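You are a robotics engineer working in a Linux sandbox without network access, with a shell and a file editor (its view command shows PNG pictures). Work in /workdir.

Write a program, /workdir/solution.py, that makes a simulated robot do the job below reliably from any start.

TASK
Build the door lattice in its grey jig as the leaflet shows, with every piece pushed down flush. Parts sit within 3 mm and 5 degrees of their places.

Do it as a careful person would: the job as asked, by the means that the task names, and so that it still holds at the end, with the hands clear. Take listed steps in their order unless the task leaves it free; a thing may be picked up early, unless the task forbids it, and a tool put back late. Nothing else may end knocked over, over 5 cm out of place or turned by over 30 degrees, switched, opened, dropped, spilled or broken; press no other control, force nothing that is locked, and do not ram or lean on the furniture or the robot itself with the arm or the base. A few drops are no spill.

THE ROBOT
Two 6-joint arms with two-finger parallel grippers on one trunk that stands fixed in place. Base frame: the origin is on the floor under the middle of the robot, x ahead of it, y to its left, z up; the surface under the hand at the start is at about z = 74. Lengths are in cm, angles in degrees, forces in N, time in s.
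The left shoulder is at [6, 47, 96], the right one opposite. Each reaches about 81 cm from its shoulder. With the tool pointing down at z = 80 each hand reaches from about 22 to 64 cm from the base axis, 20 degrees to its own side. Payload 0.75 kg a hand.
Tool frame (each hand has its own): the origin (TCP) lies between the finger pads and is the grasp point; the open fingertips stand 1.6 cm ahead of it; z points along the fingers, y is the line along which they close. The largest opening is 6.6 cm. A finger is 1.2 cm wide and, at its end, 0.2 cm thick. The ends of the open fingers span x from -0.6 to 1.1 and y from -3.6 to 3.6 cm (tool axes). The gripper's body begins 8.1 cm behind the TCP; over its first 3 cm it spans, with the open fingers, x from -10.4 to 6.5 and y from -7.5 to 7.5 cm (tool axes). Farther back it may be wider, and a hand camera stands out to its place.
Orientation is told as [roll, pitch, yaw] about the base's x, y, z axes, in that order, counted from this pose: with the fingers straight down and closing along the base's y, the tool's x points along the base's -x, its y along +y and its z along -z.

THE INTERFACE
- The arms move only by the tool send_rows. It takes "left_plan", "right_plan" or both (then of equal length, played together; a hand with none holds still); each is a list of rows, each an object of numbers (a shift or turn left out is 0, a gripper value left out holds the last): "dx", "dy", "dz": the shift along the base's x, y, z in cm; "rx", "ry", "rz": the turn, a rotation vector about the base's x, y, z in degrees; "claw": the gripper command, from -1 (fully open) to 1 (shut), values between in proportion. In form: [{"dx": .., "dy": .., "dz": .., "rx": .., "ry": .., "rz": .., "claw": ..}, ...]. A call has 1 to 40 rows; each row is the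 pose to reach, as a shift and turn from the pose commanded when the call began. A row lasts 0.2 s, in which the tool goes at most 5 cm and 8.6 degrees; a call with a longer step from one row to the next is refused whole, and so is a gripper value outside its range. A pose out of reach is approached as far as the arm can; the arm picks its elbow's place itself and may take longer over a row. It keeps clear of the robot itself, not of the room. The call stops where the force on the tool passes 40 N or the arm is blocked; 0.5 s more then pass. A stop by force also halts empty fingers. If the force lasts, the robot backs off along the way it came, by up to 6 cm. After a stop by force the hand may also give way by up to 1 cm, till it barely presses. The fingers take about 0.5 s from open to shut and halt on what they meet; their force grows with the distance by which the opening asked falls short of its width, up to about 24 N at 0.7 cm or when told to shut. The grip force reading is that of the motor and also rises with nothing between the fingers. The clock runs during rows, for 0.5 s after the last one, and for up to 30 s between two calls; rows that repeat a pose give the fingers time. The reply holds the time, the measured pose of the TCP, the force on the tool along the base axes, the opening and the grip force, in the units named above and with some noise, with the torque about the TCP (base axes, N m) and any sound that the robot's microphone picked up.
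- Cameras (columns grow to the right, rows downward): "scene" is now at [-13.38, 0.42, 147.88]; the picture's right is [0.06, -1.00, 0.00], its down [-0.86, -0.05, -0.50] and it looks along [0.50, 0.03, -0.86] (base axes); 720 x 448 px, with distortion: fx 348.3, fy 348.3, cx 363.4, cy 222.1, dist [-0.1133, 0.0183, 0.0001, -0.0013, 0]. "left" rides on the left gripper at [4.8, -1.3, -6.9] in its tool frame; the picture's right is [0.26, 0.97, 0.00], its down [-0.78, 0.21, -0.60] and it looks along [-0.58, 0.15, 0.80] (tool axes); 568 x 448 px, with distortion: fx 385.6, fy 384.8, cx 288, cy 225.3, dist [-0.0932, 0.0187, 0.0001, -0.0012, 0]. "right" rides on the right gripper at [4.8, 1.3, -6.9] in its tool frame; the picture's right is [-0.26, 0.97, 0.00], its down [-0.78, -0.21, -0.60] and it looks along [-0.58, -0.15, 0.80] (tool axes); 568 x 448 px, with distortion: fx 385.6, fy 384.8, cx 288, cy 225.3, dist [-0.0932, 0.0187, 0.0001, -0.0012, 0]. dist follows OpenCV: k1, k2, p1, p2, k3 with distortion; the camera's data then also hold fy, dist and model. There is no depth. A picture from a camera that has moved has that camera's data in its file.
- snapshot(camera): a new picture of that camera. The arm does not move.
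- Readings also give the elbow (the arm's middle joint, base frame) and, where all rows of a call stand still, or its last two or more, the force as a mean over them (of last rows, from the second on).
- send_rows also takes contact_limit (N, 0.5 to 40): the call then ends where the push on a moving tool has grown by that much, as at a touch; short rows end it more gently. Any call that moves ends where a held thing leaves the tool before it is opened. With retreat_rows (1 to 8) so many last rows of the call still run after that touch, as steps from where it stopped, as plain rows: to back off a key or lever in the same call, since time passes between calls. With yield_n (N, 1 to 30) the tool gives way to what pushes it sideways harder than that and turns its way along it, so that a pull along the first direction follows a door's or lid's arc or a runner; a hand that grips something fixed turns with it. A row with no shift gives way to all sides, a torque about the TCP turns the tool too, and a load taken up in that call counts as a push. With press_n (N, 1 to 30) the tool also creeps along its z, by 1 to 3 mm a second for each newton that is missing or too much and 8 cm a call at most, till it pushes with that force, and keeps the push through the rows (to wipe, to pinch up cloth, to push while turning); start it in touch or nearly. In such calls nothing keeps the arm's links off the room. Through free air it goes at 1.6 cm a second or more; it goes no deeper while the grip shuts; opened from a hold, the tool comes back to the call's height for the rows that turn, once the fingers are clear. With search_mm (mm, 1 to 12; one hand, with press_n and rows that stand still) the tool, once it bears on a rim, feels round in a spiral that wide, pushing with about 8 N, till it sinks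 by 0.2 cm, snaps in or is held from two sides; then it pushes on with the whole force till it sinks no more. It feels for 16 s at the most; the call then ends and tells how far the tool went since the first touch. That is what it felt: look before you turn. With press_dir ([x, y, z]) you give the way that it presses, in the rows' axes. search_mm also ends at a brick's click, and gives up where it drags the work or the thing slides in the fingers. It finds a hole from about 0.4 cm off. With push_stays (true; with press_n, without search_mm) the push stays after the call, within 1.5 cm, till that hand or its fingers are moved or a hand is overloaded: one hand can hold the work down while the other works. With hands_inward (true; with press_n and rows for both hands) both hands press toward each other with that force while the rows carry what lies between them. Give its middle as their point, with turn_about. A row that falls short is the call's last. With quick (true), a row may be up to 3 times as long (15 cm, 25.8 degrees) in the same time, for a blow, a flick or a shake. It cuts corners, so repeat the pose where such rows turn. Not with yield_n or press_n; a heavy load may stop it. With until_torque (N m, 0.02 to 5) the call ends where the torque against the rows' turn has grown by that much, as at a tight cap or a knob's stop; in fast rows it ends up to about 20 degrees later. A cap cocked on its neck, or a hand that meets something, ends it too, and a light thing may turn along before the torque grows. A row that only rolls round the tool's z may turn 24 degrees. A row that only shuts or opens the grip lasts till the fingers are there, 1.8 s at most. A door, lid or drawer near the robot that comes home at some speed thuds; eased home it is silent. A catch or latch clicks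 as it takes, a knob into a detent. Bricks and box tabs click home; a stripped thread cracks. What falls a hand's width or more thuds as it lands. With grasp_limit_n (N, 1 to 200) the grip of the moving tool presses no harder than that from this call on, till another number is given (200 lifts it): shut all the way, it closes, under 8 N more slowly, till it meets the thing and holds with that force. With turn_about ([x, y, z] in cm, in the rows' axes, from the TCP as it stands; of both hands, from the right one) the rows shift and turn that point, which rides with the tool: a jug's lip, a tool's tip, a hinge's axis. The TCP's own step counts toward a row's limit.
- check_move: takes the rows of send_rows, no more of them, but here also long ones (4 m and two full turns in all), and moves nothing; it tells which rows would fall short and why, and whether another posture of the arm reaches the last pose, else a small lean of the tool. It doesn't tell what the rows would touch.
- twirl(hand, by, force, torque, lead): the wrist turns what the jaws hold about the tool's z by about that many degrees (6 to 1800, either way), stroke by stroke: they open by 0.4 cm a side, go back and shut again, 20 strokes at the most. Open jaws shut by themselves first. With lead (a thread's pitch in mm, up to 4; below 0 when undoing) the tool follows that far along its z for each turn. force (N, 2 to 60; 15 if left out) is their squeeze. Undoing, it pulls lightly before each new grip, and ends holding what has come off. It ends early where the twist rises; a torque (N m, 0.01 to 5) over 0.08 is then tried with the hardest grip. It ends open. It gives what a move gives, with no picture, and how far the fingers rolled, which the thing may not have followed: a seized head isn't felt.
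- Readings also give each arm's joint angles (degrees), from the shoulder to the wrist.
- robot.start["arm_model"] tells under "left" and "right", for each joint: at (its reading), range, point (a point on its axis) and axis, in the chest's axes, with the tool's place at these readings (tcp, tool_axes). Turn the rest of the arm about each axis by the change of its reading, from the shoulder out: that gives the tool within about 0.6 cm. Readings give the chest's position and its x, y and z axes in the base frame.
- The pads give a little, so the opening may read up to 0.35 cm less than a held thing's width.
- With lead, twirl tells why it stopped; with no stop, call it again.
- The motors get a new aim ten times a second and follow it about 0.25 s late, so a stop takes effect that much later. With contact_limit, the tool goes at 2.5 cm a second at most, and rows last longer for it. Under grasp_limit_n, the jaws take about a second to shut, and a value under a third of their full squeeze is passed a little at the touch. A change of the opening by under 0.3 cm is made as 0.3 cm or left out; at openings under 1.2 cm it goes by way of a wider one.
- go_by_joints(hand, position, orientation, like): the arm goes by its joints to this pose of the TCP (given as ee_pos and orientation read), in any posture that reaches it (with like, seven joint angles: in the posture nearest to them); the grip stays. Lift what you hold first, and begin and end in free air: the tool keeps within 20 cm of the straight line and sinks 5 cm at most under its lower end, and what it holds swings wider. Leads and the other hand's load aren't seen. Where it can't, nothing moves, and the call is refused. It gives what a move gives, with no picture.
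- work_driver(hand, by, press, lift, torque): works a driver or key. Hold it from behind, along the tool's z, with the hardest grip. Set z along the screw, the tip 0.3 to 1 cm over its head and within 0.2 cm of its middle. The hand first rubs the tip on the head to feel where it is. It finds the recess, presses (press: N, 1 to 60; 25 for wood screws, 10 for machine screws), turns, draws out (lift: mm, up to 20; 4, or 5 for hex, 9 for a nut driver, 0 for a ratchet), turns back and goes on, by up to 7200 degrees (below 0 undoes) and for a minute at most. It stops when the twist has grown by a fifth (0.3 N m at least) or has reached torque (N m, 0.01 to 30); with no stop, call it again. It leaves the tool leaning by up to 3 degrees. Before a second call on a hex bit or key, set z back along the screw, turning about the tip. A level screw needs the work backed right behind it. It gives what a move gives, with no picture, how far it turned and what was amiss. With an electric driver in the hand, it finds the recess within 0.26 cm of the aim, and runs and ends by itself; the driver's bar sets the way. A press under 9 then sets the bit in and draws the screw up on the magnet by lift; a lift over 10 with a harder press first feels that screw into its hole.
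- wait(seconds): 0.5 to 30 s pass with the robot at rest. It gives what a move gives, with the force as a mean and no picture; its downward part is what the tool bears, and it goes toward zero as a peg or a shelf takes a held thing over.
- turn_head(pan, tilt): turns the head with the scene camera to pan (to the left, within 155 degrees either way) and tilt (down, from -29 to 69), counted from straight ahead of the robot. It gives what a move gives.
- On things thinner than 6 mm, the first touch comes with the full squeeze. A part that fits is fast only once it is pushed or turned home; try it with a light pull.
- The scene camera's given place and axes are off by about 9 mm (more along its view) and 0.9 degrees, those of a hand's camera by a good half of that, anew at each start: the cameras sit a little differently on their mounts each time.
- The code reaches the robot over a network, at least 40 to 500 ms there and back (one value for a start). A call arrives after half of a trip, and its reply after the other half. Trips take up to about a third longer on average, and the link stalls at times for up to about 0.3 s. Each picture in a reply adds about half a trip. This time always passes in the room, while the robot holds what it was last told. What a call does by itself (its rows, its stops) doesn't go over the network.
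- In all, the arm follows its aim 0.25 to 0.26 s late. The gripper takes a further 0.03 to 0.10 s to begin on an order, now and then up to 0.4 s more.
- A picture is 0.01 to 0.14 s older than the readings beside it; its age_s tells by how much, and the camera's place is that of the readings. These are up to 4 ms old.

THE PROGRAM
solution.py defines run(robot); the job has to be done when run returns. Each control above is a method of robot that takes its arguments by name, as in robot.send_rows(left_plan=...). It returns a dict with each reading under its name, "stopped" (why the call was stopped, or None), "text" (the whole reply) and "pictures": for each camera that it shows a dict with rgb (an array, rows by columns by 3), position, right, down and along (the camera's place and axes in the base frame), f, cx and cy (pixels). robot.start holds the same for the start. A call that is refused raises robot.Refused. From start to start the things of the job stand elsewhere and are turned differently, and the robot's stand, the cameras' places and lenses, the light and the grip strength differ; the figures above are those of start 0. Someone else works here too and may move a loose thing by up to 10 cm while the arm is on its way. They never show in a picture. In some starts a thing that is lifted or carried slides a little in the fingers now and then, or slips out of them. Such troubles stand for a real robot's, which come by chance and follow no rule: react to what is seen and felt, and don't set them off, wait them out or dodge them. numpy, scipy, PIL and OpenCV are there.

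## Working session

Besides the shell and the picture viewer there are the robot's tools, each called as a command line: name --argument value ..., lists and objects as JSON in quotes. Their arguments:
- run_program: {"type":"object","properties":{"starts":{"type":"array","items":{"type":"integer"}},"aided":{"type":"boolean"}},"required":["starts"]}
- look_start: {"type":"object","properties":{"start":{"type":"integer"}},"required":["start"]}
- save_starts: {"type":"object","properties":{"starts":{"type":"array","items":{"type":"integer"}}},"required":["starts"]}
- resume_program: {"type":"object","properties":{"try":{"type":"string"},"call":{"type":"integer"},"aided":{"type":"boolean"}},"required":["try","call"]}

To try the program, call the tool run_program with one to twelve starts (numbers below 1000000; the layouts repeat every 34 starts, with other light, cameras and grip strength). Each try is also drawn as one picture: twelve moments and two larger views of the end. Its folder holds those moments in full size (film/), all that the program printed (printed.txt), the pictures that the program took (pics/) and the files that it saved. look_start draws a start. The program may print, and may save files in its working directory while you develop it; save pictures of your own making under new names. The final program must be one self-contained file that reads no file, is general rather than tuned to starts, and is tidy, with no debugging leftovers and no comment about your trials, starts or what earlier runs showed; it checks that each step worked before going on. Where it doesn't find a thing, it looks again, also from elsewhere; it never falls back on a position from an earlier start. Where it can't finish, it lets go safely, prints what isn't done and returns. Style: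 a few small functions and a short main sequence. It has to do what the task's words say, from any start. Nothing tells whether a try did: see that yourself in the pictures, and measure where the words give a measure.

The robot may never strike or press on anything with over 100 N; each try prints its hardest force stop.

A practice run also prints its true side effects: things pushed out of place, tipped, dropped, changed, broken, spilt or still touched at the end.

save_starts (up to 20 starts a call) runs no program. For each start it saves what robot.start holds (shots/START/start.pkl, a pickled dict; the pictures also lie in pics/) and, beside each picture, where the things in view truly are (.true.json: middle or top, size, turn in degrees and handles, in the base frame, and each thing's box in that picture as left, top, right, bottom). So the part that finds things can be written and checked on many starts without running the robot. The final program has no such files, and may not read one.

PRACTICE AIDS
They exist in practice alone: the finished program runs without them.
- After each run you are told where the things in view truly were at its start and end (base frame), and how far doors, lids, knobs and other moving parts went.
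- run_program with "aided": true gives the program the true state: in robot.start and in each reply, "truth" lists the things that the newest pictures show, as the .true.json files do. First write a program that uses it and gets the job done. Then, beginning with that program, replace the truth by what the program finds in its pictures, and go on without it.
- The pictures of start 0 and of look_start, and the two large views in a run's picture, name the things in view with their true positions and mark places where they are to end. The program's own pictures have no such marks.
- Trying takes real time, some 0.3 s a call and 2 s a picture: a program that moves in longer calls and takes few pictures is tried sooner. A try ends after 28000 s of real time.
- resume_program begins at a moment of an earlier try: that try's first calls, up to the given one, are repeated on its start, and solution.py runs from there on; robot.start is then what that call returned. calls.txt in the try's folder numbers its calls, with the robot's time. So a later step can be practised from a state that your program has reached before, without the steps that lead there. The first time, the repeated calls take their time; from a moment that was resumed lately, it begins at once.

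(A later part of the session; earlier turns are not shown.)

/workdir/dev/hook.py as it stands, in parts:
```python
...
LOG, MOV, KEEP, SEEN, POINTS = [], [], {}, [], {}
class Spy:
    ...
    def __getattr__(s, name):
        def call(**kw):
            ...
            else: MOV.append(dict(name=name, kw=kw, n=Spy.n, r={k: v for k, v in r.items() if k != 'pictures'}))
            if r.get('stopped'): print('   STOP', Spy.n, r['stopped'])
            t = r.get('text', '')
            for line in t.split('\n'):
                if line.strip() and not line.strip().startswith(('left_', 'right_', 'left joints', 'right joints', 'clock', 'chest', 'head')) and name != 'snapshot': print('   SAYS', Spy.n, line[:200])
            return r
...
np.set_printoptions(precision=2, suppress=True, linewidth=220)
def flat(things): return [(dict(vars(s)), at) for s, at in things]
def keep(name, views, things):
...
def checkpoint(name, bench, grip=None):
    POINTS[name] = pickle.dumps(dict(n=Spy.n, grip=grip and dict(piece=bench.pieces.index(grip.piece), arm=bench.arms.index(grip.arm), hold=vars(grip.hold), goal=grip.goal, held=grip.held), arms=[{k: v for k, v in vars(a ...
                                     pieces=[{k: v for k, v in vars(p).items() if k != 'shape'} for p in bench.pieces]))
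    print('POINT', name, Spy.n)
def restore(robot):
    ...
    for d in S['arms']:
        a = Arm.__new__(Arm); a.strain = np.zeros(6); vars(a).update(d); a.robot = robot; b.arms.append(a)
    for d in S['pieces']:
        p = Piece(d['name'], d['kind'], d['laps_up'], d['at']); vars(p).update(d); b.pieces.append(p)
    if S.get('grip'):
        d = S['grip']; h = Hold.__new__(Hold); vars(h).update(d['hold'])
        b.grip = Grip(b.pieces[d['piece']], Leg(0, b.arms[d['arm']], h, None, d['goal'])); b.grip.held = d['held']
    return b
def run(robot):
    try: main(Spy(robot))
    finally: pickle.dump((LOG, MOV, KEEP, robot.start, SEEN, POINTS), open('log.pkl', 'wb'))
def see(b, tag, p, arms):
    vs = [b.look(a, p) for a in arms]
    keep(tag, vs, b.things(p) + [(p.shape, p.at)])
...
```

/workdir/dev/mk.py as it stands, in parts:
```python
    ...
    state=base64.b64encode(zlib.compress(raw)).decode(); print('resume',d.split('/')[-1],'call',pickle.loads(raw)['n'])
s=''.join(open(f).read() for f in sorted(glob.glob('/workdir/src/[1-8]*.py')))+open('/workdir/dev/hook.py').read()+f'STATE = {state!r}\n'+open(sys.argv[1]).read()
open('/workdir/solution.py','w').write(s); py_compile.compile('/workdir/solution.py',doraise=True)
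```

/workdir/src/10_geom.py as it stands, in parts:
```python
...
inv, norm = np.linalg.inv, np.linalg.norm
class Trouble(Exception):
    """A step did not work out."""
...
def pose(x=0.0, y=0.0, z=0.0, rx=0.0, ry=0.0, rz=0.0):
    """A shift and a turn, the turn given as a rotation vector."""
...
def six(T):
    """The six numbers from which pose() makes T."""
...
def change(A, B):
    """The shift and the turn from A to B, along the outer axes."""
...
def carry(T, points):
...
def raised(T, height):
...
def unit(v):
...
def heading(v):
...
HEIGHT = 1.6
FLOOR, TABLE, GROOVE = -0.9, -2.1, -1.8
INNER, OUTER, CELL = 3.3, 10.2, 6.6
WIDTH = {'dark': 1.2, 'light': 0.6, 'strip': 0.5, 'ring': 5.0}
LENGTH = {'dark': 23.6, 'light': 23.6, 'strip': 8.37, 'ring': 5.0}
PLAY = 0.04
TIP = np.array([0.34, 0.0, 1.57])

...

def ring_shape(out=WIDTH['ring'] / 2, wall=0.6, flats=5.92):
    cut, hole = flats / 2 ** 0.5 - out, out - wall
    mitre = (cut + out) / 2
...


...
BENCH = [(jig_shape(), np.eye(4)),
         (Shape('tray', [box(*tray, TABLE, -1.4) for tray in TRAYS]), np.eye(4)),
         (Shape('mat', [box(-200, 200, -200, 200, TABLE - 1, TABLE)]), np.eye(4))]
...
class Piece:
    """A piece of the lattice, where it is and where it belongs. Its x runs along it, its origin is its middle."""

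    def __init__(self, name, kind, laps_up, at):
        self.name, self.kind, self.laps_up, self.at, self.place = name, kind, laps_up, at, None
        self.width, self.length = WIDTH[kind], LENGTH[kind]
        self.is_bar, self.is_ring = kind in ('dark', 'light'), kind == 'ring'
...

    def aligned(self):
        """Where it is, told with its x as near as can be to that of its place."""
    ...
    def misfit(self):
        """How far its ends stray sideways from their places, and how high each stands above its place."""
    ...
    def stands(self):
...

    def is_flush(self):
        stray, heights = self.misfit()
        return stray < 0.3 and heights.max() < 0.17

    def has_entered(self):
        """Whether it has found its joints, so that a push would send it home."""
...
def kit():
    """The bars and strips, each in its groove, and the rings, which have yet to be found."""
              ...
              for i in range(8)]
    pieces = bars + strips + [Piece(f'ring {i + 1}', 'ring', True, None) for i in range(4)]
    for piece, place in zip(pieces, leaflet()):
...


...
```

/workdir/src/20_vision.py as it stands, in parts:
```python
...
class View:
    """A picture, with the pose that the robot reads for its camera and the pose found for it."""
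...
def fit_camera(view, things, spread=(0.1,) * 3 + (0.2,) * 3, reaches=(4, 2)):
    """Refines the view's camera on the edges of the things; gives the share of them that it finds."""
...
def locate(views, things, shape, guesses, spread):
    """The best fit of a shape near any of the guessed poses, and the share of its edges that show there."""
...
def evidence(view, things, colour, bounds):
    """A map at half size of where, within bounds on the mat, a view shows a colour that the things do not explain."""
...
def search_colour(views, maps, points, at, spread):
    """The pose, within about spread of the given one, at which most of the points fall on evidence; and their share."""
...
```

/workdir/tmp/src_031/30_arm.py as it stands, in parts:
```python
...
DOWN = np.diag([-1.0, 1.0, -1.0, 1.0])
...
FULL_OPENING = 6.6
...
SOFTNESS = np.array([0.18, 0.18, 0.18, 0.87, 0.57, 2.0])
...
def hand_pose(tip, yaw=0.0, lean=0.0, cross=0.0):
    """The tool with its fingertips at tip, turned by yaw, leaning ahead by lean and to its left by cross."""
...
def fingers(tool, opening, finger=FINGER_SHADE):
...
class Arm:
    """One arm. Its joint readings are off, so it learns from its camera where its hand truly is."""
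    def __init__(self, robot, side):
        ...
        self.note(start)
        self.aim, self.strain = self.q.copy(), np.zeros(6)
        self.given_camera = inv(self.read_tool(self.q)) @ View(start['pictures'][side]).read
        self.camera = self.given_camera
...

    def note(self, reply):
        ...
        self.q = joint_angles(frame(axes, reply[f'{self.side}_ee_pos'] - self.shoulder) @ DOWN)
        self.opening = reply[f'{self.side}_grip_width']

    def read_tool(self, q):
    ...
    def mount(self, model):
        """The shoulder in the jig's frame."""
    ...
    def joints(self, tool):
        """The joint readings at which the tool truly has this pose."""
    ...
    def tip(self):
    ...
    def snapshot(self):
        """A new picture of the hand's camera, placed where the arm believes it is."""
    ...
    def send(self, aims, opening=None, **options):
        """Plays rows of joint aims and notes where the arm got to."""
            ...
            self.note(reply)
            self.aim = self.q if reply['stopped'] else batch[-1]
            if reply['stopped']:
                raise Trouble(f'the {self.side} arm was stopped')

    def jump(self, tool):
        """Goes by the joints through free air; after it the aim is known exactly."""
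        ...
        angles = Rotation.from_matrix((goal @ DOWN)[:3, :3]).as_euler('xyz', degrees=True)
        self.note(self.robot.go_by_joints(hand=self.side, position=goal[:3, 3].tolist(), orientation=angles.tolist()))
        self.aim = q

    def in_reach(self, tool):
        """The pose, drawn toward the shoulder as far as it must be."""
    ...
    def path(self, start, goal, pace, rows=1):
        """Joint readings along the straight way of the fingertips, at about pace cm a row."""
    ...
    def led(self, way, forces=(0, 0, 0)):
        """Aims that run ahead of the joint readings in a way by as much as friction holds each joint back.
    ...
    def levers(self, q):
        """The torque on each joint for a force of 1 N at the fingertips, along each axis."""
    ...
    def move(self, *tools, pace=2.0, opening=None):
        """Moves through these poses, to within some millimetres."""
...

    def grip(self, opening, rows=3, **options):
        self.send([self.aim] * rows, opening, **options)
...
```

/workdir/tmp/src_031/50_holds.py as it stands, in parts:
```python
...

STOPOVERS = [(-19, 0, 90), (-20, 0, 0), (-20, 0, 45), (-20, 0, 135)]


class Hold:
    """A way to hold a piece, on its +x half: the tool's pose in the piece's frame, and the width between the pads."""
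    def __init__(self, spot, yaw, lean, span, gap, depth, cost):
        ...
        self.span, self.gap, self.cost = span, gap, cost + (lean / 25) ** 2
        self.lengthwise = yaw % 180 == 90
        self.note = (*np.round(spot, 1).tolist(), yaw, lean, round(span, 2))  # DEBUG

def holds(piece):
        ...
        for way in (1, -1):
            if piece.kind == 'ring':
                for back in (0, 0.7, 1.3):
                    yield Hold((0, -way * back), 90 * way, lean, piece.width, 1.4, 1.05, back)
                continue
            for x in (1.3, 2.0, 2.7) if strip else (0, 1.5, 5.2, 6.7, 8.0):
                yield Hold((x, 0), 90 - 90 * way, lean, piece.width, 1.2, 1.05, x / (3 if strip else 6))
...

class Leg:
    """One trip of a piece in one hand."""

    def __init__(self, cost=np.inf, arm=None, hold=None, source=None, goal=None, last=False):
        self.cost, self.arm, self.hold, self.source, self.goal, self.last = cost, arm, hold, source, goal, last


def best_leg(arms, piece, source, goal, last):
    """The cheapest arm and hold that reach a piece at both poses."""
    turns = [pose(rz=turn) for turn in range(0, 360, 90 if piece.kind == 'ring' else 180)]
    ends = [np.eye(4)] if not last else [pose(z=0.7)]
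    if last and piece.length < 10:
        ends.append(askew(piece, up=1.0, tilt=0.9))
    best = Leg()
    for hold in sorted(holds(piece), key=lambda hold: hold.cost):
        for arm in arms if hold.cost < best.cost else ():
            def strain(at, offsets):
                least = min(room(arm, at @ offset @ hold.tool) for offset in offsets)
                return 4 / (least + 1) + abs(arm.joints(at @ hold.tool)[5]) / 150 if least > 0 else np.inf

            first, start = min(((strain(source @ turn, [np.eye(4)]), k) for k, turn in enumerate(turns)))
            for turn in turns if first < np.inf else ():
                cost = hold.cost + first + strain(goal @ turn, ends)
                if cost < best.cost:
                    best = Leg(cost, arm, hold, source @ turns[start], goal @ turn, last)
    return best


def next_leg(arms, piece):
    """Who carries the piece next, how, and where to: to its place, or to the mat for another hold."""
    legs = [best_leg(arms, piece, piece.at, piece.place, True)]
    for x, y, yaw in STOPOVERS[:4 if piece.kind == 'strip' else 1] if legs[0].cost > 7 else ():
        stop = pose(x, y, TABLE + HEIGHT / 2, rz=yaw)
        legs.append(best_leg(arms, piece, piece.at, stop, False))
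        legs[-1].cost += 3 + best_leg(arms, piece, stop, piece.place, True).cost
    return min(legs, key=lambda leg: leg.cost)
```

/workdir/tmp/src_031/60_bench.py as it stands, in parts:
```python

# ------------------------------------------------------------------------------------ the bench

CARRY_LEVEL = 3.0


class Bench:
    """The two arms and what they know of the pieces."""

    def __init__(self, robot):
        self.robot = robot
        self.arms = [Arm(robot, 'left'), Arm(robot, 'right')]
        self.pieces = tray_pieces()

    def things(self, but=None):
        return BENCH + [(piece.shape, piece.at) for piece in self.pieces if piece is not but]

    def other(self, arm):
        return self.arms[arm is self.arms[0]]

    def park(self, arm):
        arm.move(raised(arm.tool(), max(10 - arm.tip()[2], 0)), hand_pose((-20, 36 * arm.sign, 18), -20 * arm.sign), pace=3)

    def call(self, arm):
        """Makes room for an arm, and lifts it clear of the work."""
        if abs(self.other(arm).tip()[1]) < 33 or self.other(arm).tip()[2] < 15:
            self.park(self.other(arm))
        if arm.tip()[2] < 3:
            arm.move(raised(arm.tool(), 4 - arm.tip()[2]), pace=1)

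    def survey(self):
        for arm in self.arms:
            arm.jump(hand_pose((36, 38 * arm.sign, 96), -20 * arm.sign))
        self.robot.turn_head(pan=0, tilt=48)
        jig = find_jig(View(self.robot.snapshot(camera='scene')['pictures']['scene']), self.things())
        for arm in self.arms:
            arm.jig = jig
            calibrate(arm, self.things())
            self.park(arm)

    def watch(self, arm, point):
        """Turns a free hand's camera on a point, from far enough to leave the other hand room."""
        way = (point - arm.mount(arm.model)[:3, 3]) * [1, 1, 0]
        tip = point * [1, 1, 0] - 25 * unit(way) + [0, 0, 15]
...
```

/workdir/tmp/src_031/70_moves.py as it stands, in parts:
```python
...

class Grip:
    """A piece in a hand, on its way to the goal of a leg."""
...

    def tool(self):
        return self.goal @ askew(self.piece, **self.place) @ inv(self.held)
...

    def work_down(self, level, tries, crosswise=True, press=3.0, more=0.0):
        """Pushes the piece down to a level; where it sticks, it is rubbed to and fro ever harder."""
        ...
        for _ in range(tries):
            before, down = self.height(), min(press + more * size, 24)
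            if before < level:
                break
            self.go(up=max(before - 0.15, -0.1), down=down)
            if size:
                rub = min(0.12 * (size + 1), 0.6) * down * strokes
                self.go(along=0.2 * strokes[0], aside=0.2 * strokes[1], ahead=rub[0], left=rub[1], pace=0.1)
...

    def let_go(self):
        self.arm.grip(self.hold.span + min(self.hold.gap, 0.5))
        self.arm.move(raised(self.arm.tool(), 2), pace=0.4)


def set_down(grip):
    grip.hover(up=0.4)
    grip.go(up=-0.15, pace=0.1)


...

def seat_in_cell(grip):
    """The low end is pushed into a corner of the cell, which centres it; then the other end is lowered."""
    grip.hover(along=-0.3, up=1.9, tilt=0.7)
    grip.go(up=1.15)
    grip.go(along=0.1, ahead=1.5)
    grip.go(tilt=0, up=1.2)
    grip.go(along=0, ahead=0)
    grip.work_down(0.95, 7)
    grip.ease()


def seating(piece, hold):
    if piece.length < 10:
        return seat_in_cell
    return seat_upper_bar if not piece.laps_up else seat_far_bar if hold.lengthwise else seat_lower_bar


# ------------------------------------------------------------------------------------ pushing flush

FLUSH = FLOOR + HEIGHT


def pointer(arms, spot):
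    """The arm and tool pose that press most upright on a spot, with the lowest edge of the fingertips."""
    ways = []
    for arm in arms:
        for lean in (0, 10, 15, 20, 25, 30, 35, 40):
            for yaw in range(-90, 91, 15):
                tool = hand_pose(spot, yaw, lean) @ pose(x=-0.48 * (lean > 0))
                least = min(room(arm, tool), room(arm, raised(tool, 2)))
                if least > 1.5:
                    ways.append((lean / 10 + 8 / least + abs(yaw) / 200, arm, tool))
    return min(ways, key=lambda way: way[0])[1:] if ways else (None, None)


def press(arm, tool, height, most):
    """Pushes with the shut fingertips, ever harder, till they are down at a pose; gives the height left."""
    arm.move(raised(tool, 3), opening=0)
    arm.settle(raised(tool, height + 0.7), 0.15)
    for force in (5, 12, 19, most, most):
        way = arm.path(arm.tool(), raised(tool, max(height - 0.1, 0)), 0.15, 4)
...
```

```bash
cd /workdir && python3 - <<'EOF'
def sub(path, old, new, count=1):
    s=open(path).read(); assert old in s, (path, old); open(path,'w').write(s.replace(old,new,count))
g='src/10_geom.py'
sub(g,'''    def __init__(self, name, kind, laps_up, at):
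        self.name, self.kind, self.laps_up, self.at, self.place = name, kind, laps_up, at, None
''','''    def __init__(self, name, kind, laps_up, at, lost=False):
        self.name, self.kind, self.laps_up = name, kind, laps_up
        self.at, self.lost, self.place = at, lost, None
''')
sub(g,"Piece(f'ring {i + 1}', 'ring', True, None)","Piece(f'ring {i + 1}', 'ring', True, pose(0, -35, z), lost=True)")
sub(g,'''    def is_flush(self):
        stray, heights = self.misfit()
        return stray < 0.3 and heights.max() < 0.17
''','''    def spread(self, along, aside, up):
        """Doubts about its pose, from those about the place of its ends."""
        pitch, yaw = np.degrees([up, aside]) / (self.length / 2)
        return np.array([along, aside, up, pitch if self.is_ring else min(10 * up, 3), pitch, yaw])

    def is_flush(self, within=0.17):
        stray, heights = self.misfit()
        return stray < 0.3 and heights.max() < within
''')
a='src/30_arm.py'
sub(a,'''        self.opening = reply[f'{self.side}_grip_width']
''','''        self.opening, self.posture = reply[f'{self.side}_grip_width'], list(reply[f'{self.side}_joint angles'])
''')
sub(a,'''            self.aim = self.q if reply['stopped'] else batch[-1]
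            if reply['stopped']:
                raise Trouble(f'the {self.side} arm was stopped')
''','''            self.aim = batch[-1]
            if reply['stopped']:
                self.aim, self.strain, self.stopped = self.q, np.zeros(6), True
                raise Trouble(f'the {self.side} arm was stopped')
''')
sub(a,"self.aim, self.strain = self.q.copy(), np.zeros(6)\n","self.aim, self.strain, self.stopped = self.q.copy(), np.zeros(6), False\n")
sub(a,'''        self.note(self.robot.go_by_joints(hand=self.side, position=goal[:3, 3].tolist(), orientation=angles.tolist()))
        self.aim = q
''','''        self.note(self.robot.go_by_joints(hand=self.side, position=goal[:3, 3].tolist(),
                                          orientation=angles.tolist(), like=self.posture))
        self.aim, self.strain, self.stopped = q, np.zeros(6), False
''')
sub(a,'''    def grip(self''','''    def above(self, level):
        """The tool straight above where it is, with its fingertips at least at a level."""
        return raised(self.tool(), max(level - self.tip()[2], 0))

    def grip(self''')
h='src/50_holds.py'
sub(h,'''            if piece.kind == 'ring':
                for back in (0, 0.7, 1.3):
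                    yield Hold((0, -way * back), 90 * way, lean, piece.width, 1.4, 1.05, back)
                continue
            for x in (1.3, 2.0, 2.7) if strip''','''            if piece.is_ring:
                for back in (0, 0.7, 1.3):
                    yield Hold((0, -way * back), 90 * way, lean, piece.width, 1.4, 1.05, back)
                yield Hold((0, 0), 45 * way, lean, RING_FLATS, 0.68, 1.05, 8)
                continue
            for x in (0, 1.3, 2.0, 2.7) if strip''')
sub(g,"PLAY = 0.04\n","PLAY, RING_FLATS = 0.04, 5.92\n")
sub(g,"""def ring_shape(out=WIDTH['ring'] / 2, wall=0.6, flats=5.92):
    cut, hole = flats / 2 ** 0.5 - out, out - wall""","""def ring_shape(out=WIDTH['ring'] / 2, wall=0.6):
    cut, hole = RING_FLATS / 2 ** 0.5 - out, out - wall""")
s=open(h).read(); i=s.index('class Leg:')
s=s[:i]+'''class Leg:
    """One trip of a piece in one hand; turn tells which of its like ends or sides is held."""

    def __init__(self, cost=np.inf, arm=None, hold=None, turn=None, goal=None, last=False):
        self.cost, self.arm, self.hold, self.turn, self.goal, self.last = cost, arm, hold, turn, goal, last


def effort(arm, tool):
    least = room(arm, tool)
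    return 4 / (least + 1) + abs(arm.joints(tool)[5]) / 150 if least > 0 else np.inf


def best_leg(arms, piece, source, goal, last):
    """The cheapest arm and hold that reach a piece at both poses."""
    best = Leg()
    for hold in sorted(holds(piece), key=lambda hold: hold.cost):
        for arm in arms if hold.cost < best.cost else ():
            first, k = min((effort(arm, source @ turn @ hold.tool), k) for k, turn in enumerate(piece.turns))
            for turn in piece.turns if first < np.inf else ():
                cost = hold.cost + first + effort(arm, raised(goal, 0.8 * last) @ turn @ hold.tool)
                if cost < best.cost:
                    best = Leg(cost, arm, hold, piece.turns[k], goal @ turn, last)
    return best


def stopovers(piece):
    """Poses on the free mat in front of the jig, which both arms reach."""
    return [pose(-20 + piece.is_bar, 0, TABLE + HEIGHT / 2, rz=yaw) for yaw in ((90,) if piece.is_bar else (90, 0, 45, 135))]


def next_leg(arms, piece):
    """Who carries the piece next, how, and where to: to its place, or to the mat for another hold."""
    legs = [best_leg(arms, piece, piece.at, piece.place, True)]
    for stop in stopovers(piece) if legs[0].cost > 7 else ():
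        legs.append(best_leg(arms, piece, piece.at, stop, False))
        legs[-1].cost += 3 + best_leg(arms, piece, stop, piece.place, True).cost
    leg = min(legs, key=lambda leg: leg.cost)
    if leg.cost == np.inf:
        raise Trouble(f'no hand reaches {piece.name}')
    return leg
'''
s=s.replace("STOPOVERS = [(-19, 0, 90), (-20, 0, 0), (-20, 0, 45), (-20, 0, 135)]\n\n\n","")
open(h,'w').write(s)
sub(h,'''        self.lengthwise = yaw % 180 == 90
''','''        self.lengthwise = yaw % 180 == 90
''')
open('src/60_bench.py','w').write('''

# ------------------------------------------------------------------------------------ the bench

LOOKOUTS = [(14, -33), (-18, -28), (0, -35), (0, 0), (-20, 0), (0, -18), (0, 26), (-20, 24), (-5, -48)]


class Bench:
    """The two arms and what they know of the pieces."""

    def __init__(self, robot):
        self.robot, self.pieces = robot, kit()
        self.arms = [Arm(robot, 'left'), Arm(robot, 'right')]

    def things(self, but=None):
        return BENCH + [(piece.shape, piece.at) for piece in self.pieces if piece is not but and not piece.lost]

    def other(self, arm):
        return self.arms[arm is self.arms[0]]

    def park(self, arm):
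        """Takes a hand out of the way."""
        rest = hand_pose((-20, 36 * arm.sign, 18), -20 * arm.sign)
        if norm(change(arm.tool(), rest)[:3]) > 3:
            arm.move(arm.above(8), rest, pace=3)
        if arm.stopped:
            arm.jump(rest)

    def clear(self):
        """Lets go of whatever the hands may hold, and takes them away."""
        for arm in sorted(self.arms, key=lambda arm: arm.tip()[2]):
            arm.grip(min(arm.opening + 0.6, FULL_OPENING))
            self.park(arm)

    def survey(self):
        """Finds the jig, and lets each arm learn its way about it."""
        for arm in self.arms:
            arm.jump(hand_pose((36, 38 * arm.sign, 96), -20 * arm.sign))
        for pan, tilt in ((0, 48), (-6, 42), (6, 54), (0, 36)):
            self.robot.turn_head(pan=pan, tilt=tilt)
            jig = find_jig(View(self.robot.snapshot(camera='scene')['pictures']['scene']), self.things())
            if jig is not None:
                break
        else:
            raise Trouble('the jig does not show')
        for arm in self.arms:
            arm.jig = jig
        for arm in self.arms:
            calibrate(arm, self.things())
            self.park(arm)

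    def watch(self, arm, point, distance=30):
        """Turns a free hand's camera on a point."""
        yaw = heading(point - arm.mount(arm.model)[:3, 3])
        for lean in (min(distance - 8, 22), 8, -2, -12, -22):
            tool = hand_pose((0, 0, 0), yaw, lean)
            tool = pose(*point - carry(tool @ arm.camera, (0, 0, distance))) @ tool
            if room(arm, tool) > 5:
                break
        if norm(change(arm.tool(), tool)[:3]) > 1.5 or arm.opening < 6:
            if arm.tip()[2] < 3:
                arm.move(arm.above(4), pace=1)
            arm.move(arm.above(5), tool, pace=3, opening=FULL_OPENING)

    def look(self, arm, piece):
        """A picture from a hand, with its camera placed by the other things that are known."""
        arm.rest()
        view = arm.snapshot()
        shades = view.shades + self.other(arm).body()
        view.shades = shades + [(piece.shape, piece.at)]
        first = view.at  # DEBUG
        share = fit_camera(view, self.things(piece), (0.04,) * 3 + (0.1,) * 3, (3, 2))
        print('    look', arm.side, round(share, 2), six(inv(first) @ view.at))  # DEBUG
        view.shades = shades
        return view

    def views(self, piece, point, distance=30):
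        """Pictures of a point from both hands."""
        for arm in sorted(self.arms, key=lambda arm: norm(arm.tip() - point)):
            self.watch(arm, point, distance)
        return [self.look(arm, piece) for arm in self.arms]

    def measure(self, piece, views, guesses, spread, least=0.6):
        """Looks for the piece near some guessed poses; gives whether it shows there."""
        at, share = locate(views, self.things(piece), piece.shape, guesses, spread)
        print('    measure', piece.name, round(share, 2), six(inv(guesses[0]) @ at), six(at))  # DEBUG
        keep(piece.name, views, self.things(piece) + [(piece.shape, at)])  # DEBUG
        if share > least:
            piece.at = at
        return share > least

    def confirm(self, piece, arm):
        """Makes sure, from close by, that the piece still lies where it did."""
        self.park(self.other(arm))
        self.watch(arm, piece.at[:3, 3], 24 if piece.is_bar else 18)
        piece.lost = not self.measure(piece, [self.look(arm, piece)], [piece.at], piece.spread(0.3, 0.2, 0.02), 0.45)
        return not piece.lost

    def inspect(self, piece, views=None):
        """Sees how the piece sits in its place."""
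        views = views or self.views(piece, piece.place[:3, 3])
        guesses = [raised(piece.place, height) for height in (0, 0.45, 0.9, 1.35)] + [piece.at]
        piece.lost = not (self.measure(piece, views, guesses, piece.spread(0.2, 0.1, 0.35), 0.65) or
                          self.measure(piece, views, guesses, piece.spread(0.6, 0.5, 0.5)))
        if not piece.lost and piece.is_flush():
            piece.at = raised(piece.place, max(piece.misfit()[1].mean(), 0))

    def find(self, piece):
        """Seeks a piece by its colour: around where it was last known to be, then all over the mat."""
        bounds = (-33, -59), (35 if piece.is_ring else 14.5, 44)
        for x, y in [piece.at[:2, 3], *LOOKOUTS]:
            for _ in range(2):
                views = self.views(piece, np.array([x, y, -0.5]))
                maps = [evidence(view, self.things(piece), piece.shape.colour, bounds) for view in views]
                at, score = search_colour(views, maps, piece.core, pose(x, y, -0.5), np.array([8, 8, 1, 3, 4, 60]))
                print('    seek', piece.name, round(x, 1), round(y, 1), round(score, 2), six(at))  # DEBUG
                far, (x, y) = norm(at[:2, 3] - (x, y)) > 5, at[:2, 3]
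                if score < 0.4 or not far:
                    break
            guesses = [at @ pose(along, rx=roll) for roll in ((0,) if piece.is_ring else (0, 90, -90))
                       for along in ((-1.5, 0, 1.5) if piece.is_bar else (0,))]
            if score > 0.4 and self.measure(piece, views, guesses, piece.spread(0.6, 0.5, 0.5)):
                piece.lost = False
                return
        raise Trouble(f'{piece.name} is nowhere to be seen')
''')
s=open('src/70_moves.py').read()
i=s.index('class Grip:'); j=s.index('    def tool(self):')
s=s[:i]+'''CARRY_LEVEL = 3.0


class Grip:
    """A piece in a hand, on its way to the goal of a leg."""

    def __init__(self, bench, piece, leg):
        self.bench, self.piece, self.arm, self.hold, self.goal = bench, piece, leg.arm, leg.hold, leg.goal
        self.held, self.place, self.push = inv(self.hold.tool), {}, {}

    def take(self, source):
        """Closes the fingers on the piece and lifts it."""
        arm, hold = self.arm, self.hold
        grasp = source @ hold.tool
        arm.move(arm.above(4), raised(grasp, CARRY_LEVEL + 1 - source[2, 3]), raised(grasp, 2), opening=hold.span + hold.gap)
        arm.settle(raised(grasp, 1.3), 0.08 if hold.gap < 1 else 0.2)
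        arm.move(grasp, pace=0.2)
        arm.grip(0, rows=5, grasp_limit_n=200)
        self.held = pose(*six(inv(arm.tool()) @ grasp) * [1, 0, 1, 0, 1, 0]) @ self.held
        print('      gripped', arm.opening, six(inv(arm.tool()) @ grasp))  # DEBUG
        self.check()
        arm.move(raised(arm.tool(), 1), pace=0.3)
        arm.move(raised(arm.tool(), max(CARRY_LEVEL - 1 - source[2, 3], 0)), pace=1)

    def holds_it(self):
        return -0.3 < self.arm.opening - self.hold.span < 0.15

    def check(self):
        if not self.holds_it():
            raise Trouble(f'{self.piece.name} is not in the fingers')

    def bring(self):
        """Carries the piece above its goal; gives whether the hand could set it there as it now holds it."""
        self.arm.move(raised(self.arm.tool(), max(CARRY_LEVEL - (self.arm.tool() @ self.held)[2, 3], 0)),
                      raised(self.goal, CARRY_LEVEL - self.goal[2, 3]) @ inv(self.held))
        self.sight()
        return room(self.arm, raised(self.goal, 0.8) @ inv(self.held)) > -0.5

    def sight(self):
        """Sees with both cameras how the piece lies in the fingers."""
        bench, piece = self.bench, self.piece
        self.check()
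        bench.watch(bench.other(self.arm), self.goal[:3, 3] + (0, 0, 1.5), 33)
        views = [bench.look(arm, piece) for arm in (bench.other(self.arm), self.follow())]
        closing = np.abs(self.held[1, :3])
        spread = np.r_[0.3 - 0.2 * closing, 0.5 + closing * (1.5 if piece.is_bar else 4)]
        if any(bench.measure(piece, views, [self.arm.tool() @ self.held], spread * k, 0.55) for k in (1, 3)):
            self.held = inv(self.arm.tool()) @ piece.at

    def follow(self):
        self.piece.at = self.arm.tool() @ self.held
        return self.arm

'''+s[j:]
i=s.index('def seat_in_cell'); 
s=s[:i]+'''def seat_in_cell(grip):
    """Lowered level into its cell, the piece is rubbed till it sinks into the mouth of its joints."""
    grip.hover(up=2.0)
    grip.go(up=1.05, pace=0.1)
    grip.work_down(1.3, 5, press=2)
    grip.ease()


def insert(grip):
    """Brings a piece into its joints; gives whether it may be let go there."""
    piece = grip.piece
    for _ in range(3):
        if not grip.bring():
            break
        if piece.is_bar:
            (seat_upper_bar if not piece.laps_up else seat_far_bar if grip.hold.lengthwise else seat_lower_bar)(grip)
            return True
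        seat_in_cell(grip)
        grip.sight()
        if piece.has_entered():
            return True
    return False


def put_aside(grip):
    """Sets a piece that has shifted in the fingers down on the mat, to be taken anew."""
    grip.bench.park(grip.bench.other(grip.arm))
    goals = [stop @ turn for stop in stopovers(grip.piece) for turn in grip.piece.turns]
    grip.goal = min(goals, key=lambda goal: effort(grip.arm, goal @ inv(grip.held)))
    set_down(grip)


def carry_piece(bench, piece):
    """Takes a piece one leg nearer to its place."""
    leg = next_leg(bench.arms, piece)
    print(piece.name, leg.arm.side, leg.hold.note, leg.last, round(leg.cost, 1))  # DEBUG
    if not bench.confirm(piece, leg.arm):
        return
    grip, placed = Grip(bench, piece, leg), False
    try:
        grip.take(piece.at @ leg.turn)
        checkpoint(piece.name + ' held', bench, grip)  # DEBUG
        if not leg.last:
            set_down(grip)
        elif insert(grip):
            placed = True
        else:
            put_aside(grip)
    except Trouble:
        grip.follow()
        if not grip.holds_it():
            raise
        put_aside(grip)
    grip.let_go()
    if placed:
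        bench.inspect(piece)


# ------------------------------------------------------------------------------------ pushing flush

def pointer(arms, spot, yaws):
    """The arm and tool pose that press most upright on a spot, with the lowest edge of the fingertips."""
    ways = []
    for arm in arms:
        for lean in (0, 10, 15, 20, 25, 30, 35, 40, 44):
            for yaw in yaws:
                tool = hand_pose(spot, yaw, lean) @ pose(x=-0.48 * (lean > 0))
                least = min(room(arm, tool), room(arm, raised(tool, 2)))
                if least > 1.5:
                    ways.append((lean / 10 + 8 / least + abs(yaw) / 200, arm, tool))
    return min(ways, key=lambda way: way[0])[1:] if ways else None


def press(arm, tool, opening, height, most):
    """Comes down with the fingertips on a piece of some height, and pushes ever harder toward a pose."""
    arm.move(arm.above(4), raised(tool, 3.3), opening=opening)
    arm.settle(raised(tool, height + 0.5), 0.12)
    for force in (2, 9, 16, most, most):
        way = arm.path(arm.tool(), raised(tool, max(height - 0.2, 0)), 0.15, 4)
        pushed = np.linalg.lstsq(arm.levers(way[-1]), arm.strain / SOFTNESS, rcond=None)[0]
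        arm.send(arm.led(way, np.linspace(pushed, (0, 0, -force), len(way))))
        *stray, height = change(tool, arm.tool())[:3]
        print('      press', force, (arm.tool() - tool)[:3, 3])  # DEBUG
        if force > 15 and height < 0.08 or force > 5 and norm(stray) > 0.35:
            break
    arm.move(raised(tool, 3), pace=0.5)


def push(bench, piece, first, most):
    """One push: in the middle of a piece that has just entered level, else toward its highest end."""
    heights = piece.misfit()[1]
    level = first and np.ptp(heights) < 0.4
    both_tips = level and piece.is_ring
    out = 2.2 if not piece.is_bar else OUTER
    if level:
        out = 0.8 if piece.kind == 'strip' and piece.laps_up else 0
    for share in (1,) if piece.is_ring else (1, 0.85, 0.65, 0.45):
        spot = share * out * unit(piece.ends[heights.argmax()]) + (0, 0, HEIGHT / 2)
        x, y, z = carry(piece.aligned(), spot)
        flush = carry(piece.place, spot)
        way = pointer(bench.arms, flush, (-45, 45) if both_tips else range(-90, 91, 15))
        if way:
            arm, tool = way
            print('   push', piece.name, arm.side, spot, six(tool @ DOWN)[3:], most)  # DEBUG
            bench.park(bench.other(arm))
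            return press(arm, tool, 4.2 * both_tips, max(z - flush[2], 0.1), most)


def push_home(bench, piece):
    """Pushes and looks in turn; gives False once the piece has stopped giving way."""
    idle = 0
    for turn in range(9):
        before = piece.misfit()[1].mean()
        push(bench, piece, turn == 0, 24 + 3 * idle)
        bench.inspect(piece)
        if piece.lost or piece.is_flush() or not piece.has_entered():
            return True
        idle = idle + 1 if piece.misfit()[1].mean() > before - 0.06 else 0
        if idle == 3:
            break
    return False
'''
s=s.replace('''def set_down(grip):
    grip.hover(up=0.4)
''','''def set_down(grip):
    grip.bring()
    grip.hover(up=0.4)
''')
s=s.replace('''    def let_go(self):
        self.arm.grip(self.hold.span + min(self.hold.gap, 0.5))
''','''    def let_go(self):
        self.arm.grip(self.hold.span + min(self.hold.gap, 0.5))
        self.piece.at = raised(self.goal, max(self.height(), 0) * (self.goal[2, 3] > FLOOR))
''')
s=s.replace('''    def work_down(self, level, tries, crosswise=True, press=3.0, more=0.0):''','''    def work_down(self, level, tries, crosswise=True, press=3.0):''')
s=s.replace('''            before, down = self.height(), min(press + more * size, 24)
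''','''            before = self.height()
''').replace("down=down)\n","down=press)\n").replace("rub = min(0.12 * (size + 1), 0.6) * down * strokes","rub = min(0.5 * (size + 1), 2.2) * strokes")
open('src/70_moves.py','w').write(s)
open('src/80_main.py','w').write('''

# ------------------------------------------------------------------------------------ the job

def install(bench, piece):
    """Does whatever the piece needs next, as the pictures show it, till it sits flush."""
    jammed = False
    for _ in range(14):
        if piece.lost:
            bench.find(piece)
        if piece.is_flush(0.28 if jammed else 0.17):
            return
        if not piece.stands():
            raise Trouble(f'{piece.name} has fallen over')
        try:
            if piece.has_entered() and not jammed:
                jammed = not push_home(bench, piece)
            else:
                jammed = False
                carry_piece(bench, piece)
        except Trouble as trouble:
            print(f'{piece.name}: {trouble}')
            piece.lost = True
            bench.clear()
    raise Trouble(f'{piece.name} does not go in')


def risen_pieces(bench):
    """Looks over the whole lattice; gives the pieces that do not sit flush."""
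    views = bench.views(bench.pieces[0], np.zeros(3), 38)
    for piece in bench.pieces:
        bench.inspect(piece, views)
        if piece.lost or not piece.is_flush():
            bench.inspect(piece)
    return [piece for piece in bench.pieces if piece.lost or not piece.is_flush(0.22)]


def build(bench):
    for piece in bench.pieces:
        install(bench, piece)
        checkpoint(piece.name + ' done', bench)  # DEBUG
    for _ in range(3):
        risen = risen_pieces(bench)
        for piece in risen:
            install(bench, piece)
        if not risen:
            break
''')
EOF
cat > dev/e11.py <<'EOF'
def main(robot):
    b = restore(robot)
    if b is None:
        b = Bench(robot); b.survey(); checkpoint('cal', b)
    try: build(b); print('ALL DONE')
    except Trouble as t: print('GAVE UP', t)
    b.clear()
EOF
python3 - <<'EOF'
s=open('/workdir/dev/hook.py').read()
i=s.index('def see(')
s=s[:i]
s=s.replace("""    for d in S['pieces']:
        p = Piece(d['name'], d['kind'], d['laps_up'], d['at']); vars(p).update(d); b.pieces.append(p)
""","""    b.pieces = kit()
    for p, d in zip(b.pieces, S['pieces']): p.at = d['at']; p.lost = d.get('lost', False)
""")
s=s.replace("a = Arm.__new__(Arm); a.strain = np.zeros(6); vars(a).update(d);","a = Arm.__new__(Arm); a.strain = np.zeros(6); a.stopped = False; a.posture = list(robot.start[d['side'] + '_joint angles']); vars(a).update(d);")
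s=s.replace("b.grip = Grip(b.pieces[d['piece']], Leg(","b.grip = Grip(b, b.pieces[d['piece']], Leg(")
s=s.replace("""    POINTS[name] = pickle""","""    while name in POINTS: name += '+'
    POINTS[name] = pickle""")
s=s.replace("pieces=[{k: v for k, v in vars(p).items() if k != 'shape'} for p in bench.pieces]","pieces=[dict(at=p.at, lost=p.lost) for p in bench.pieces]")
s=s.replace("def flat(things): return [(dict(vars(s)), at) for s, at in things]","def flat(things): return [(vars(s), at) for s, at in things]")
s=s.replace("""            if r.get('stopped'): print('   STOP', Spy.n, r['stopped'])
""","""            if r.get('stopped'): print('   STOP', Spy.n, r['stopped'])
""").replace("'right joints', 'clock'","'right joints', 'stopped in', 'stops so far', 'clock'")
s=s.replace("""    try: main(Spy(robot))
    finally:""","""    try: main(Spy(robot))
    except Exception:
        import traceback; print('CRASH', traceback.format_exc())
    finally:""")
open('/workdir/dev/hook.py','w').write(s)
EOF
cat src/70_moves.py | sed -n 55,125p; python3 dev/mk.py dev/e11.py
```

```text
        self.piece.at = self.arm.tool() @ self.held
        return self.arm

    def tool(self):
        return self.goal @ askew(self.piece, **self.place) @ inv(self.held)

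    def offset(self):
        return six(inv(self.goal) @ self.arm.tool() @ self.held)

    def height(self):
        """How far the piece stands above its goal, at the fingers."""
        spot = inv(self.held) @ pose(*TIP)
        return (self.arm.tool() @ self.held @ spot - self.goal @ spot)[2, 3]

    def force(self):
        return self.goal[:3, :3] @ [self.push['ahead'], self.push['left'], -self.push['down']]

    def hover(self, **place):
        self.place, self.push = place, dict(ahead=0, left=0, down=0)
        self.arm.settle(self.tool(), 0.15)

    def go(self, pace=0.15, **steps):
        """Steers the piece through places near its goal, and with pushes (N); gives its height."""
        way, forces = [], []
        for values in np.broadcast(*steps.values(), [0]):
            start, force = self.tool(), self.force()
            for name, value in zip(steps, values):
                (self.push if name in self.push else self.place)[name] = value
            rows = self.arm.path(start, self.tool(), pace, 1 + norm(self.force() - force) / 3)
            way += rows
            forces += list(np.linspace(force, self.force(), len(rows) + 1)[1:])
        self.arm.send(self.arm.led(way, forces))
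        print('      go', *[f'{k}={np.array(v).round(2)}' for k, v in steps.items()], '->', self.offset(), round(self.height(), 2))  # DEBUG
        return self.height()

    def work_down(self, level, tries, crosswise=True, press=3.0):
        """Pushes the piece down to a level; where it sticks, it is rubbed to and fro ever harder."""
        size, strokes = 0, np.array([[1, -1, 0, 0, 0], [0, 0, 1, -1, 0]] if crosswise else [[1, -1, 0], [0, 0, 0]])
        for _ in range(tries):
            before = self.height()
            if before < level:
                break
            self.go(up=max(before - 0.15, -0.1), down=press)
            if size:
                rub = min(0.5 * (size + 1), 2.2) * strokes
                self.go(along=0.2 * strokes[0], aside=0.2 * strokes[1], ahead=rub[0], left=rub[1], pace=0.1)
            size += self.height() > before - 0.1
        return self.height() < level

    def ease(self):
        self.go(up=self.height(), ahead=0, left=0, down=0)

    def loosen(self):
        self.arm.grip(self.hold.span + 0.22)

    def shake_down(self, up=None):
        """Pushes the loose bar from side to side between the fingers, so that it drops where it fits."""
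        self.go(up=up or 0.3 - carry(self.goal @ inv(self.held), TIP)[2] + 0.48 * abs(self.hold.tool[2, 0]),
                aside=[0, 0.4, -0.4, 0.35, -0.35, 0], swing=[0, 0, 0, 0.2, 0.2, 0], pace=0.18)

    def let_go(self):
        self.arm.grip(self.hold.span + min(self.hold.gap, 0.5))
        self.piece.at = raised(self.goal, max(self.height(), 0) * (self.goal[2, 3] > FLOOR))
        self.arm.move(raised(self.arm.tool(), 2), pace=0.4)


def set_down(grip):
    grip.bring()
    grip.hover(up=0.4)
    grip.go(up=-0.15, pace=0.1)
```

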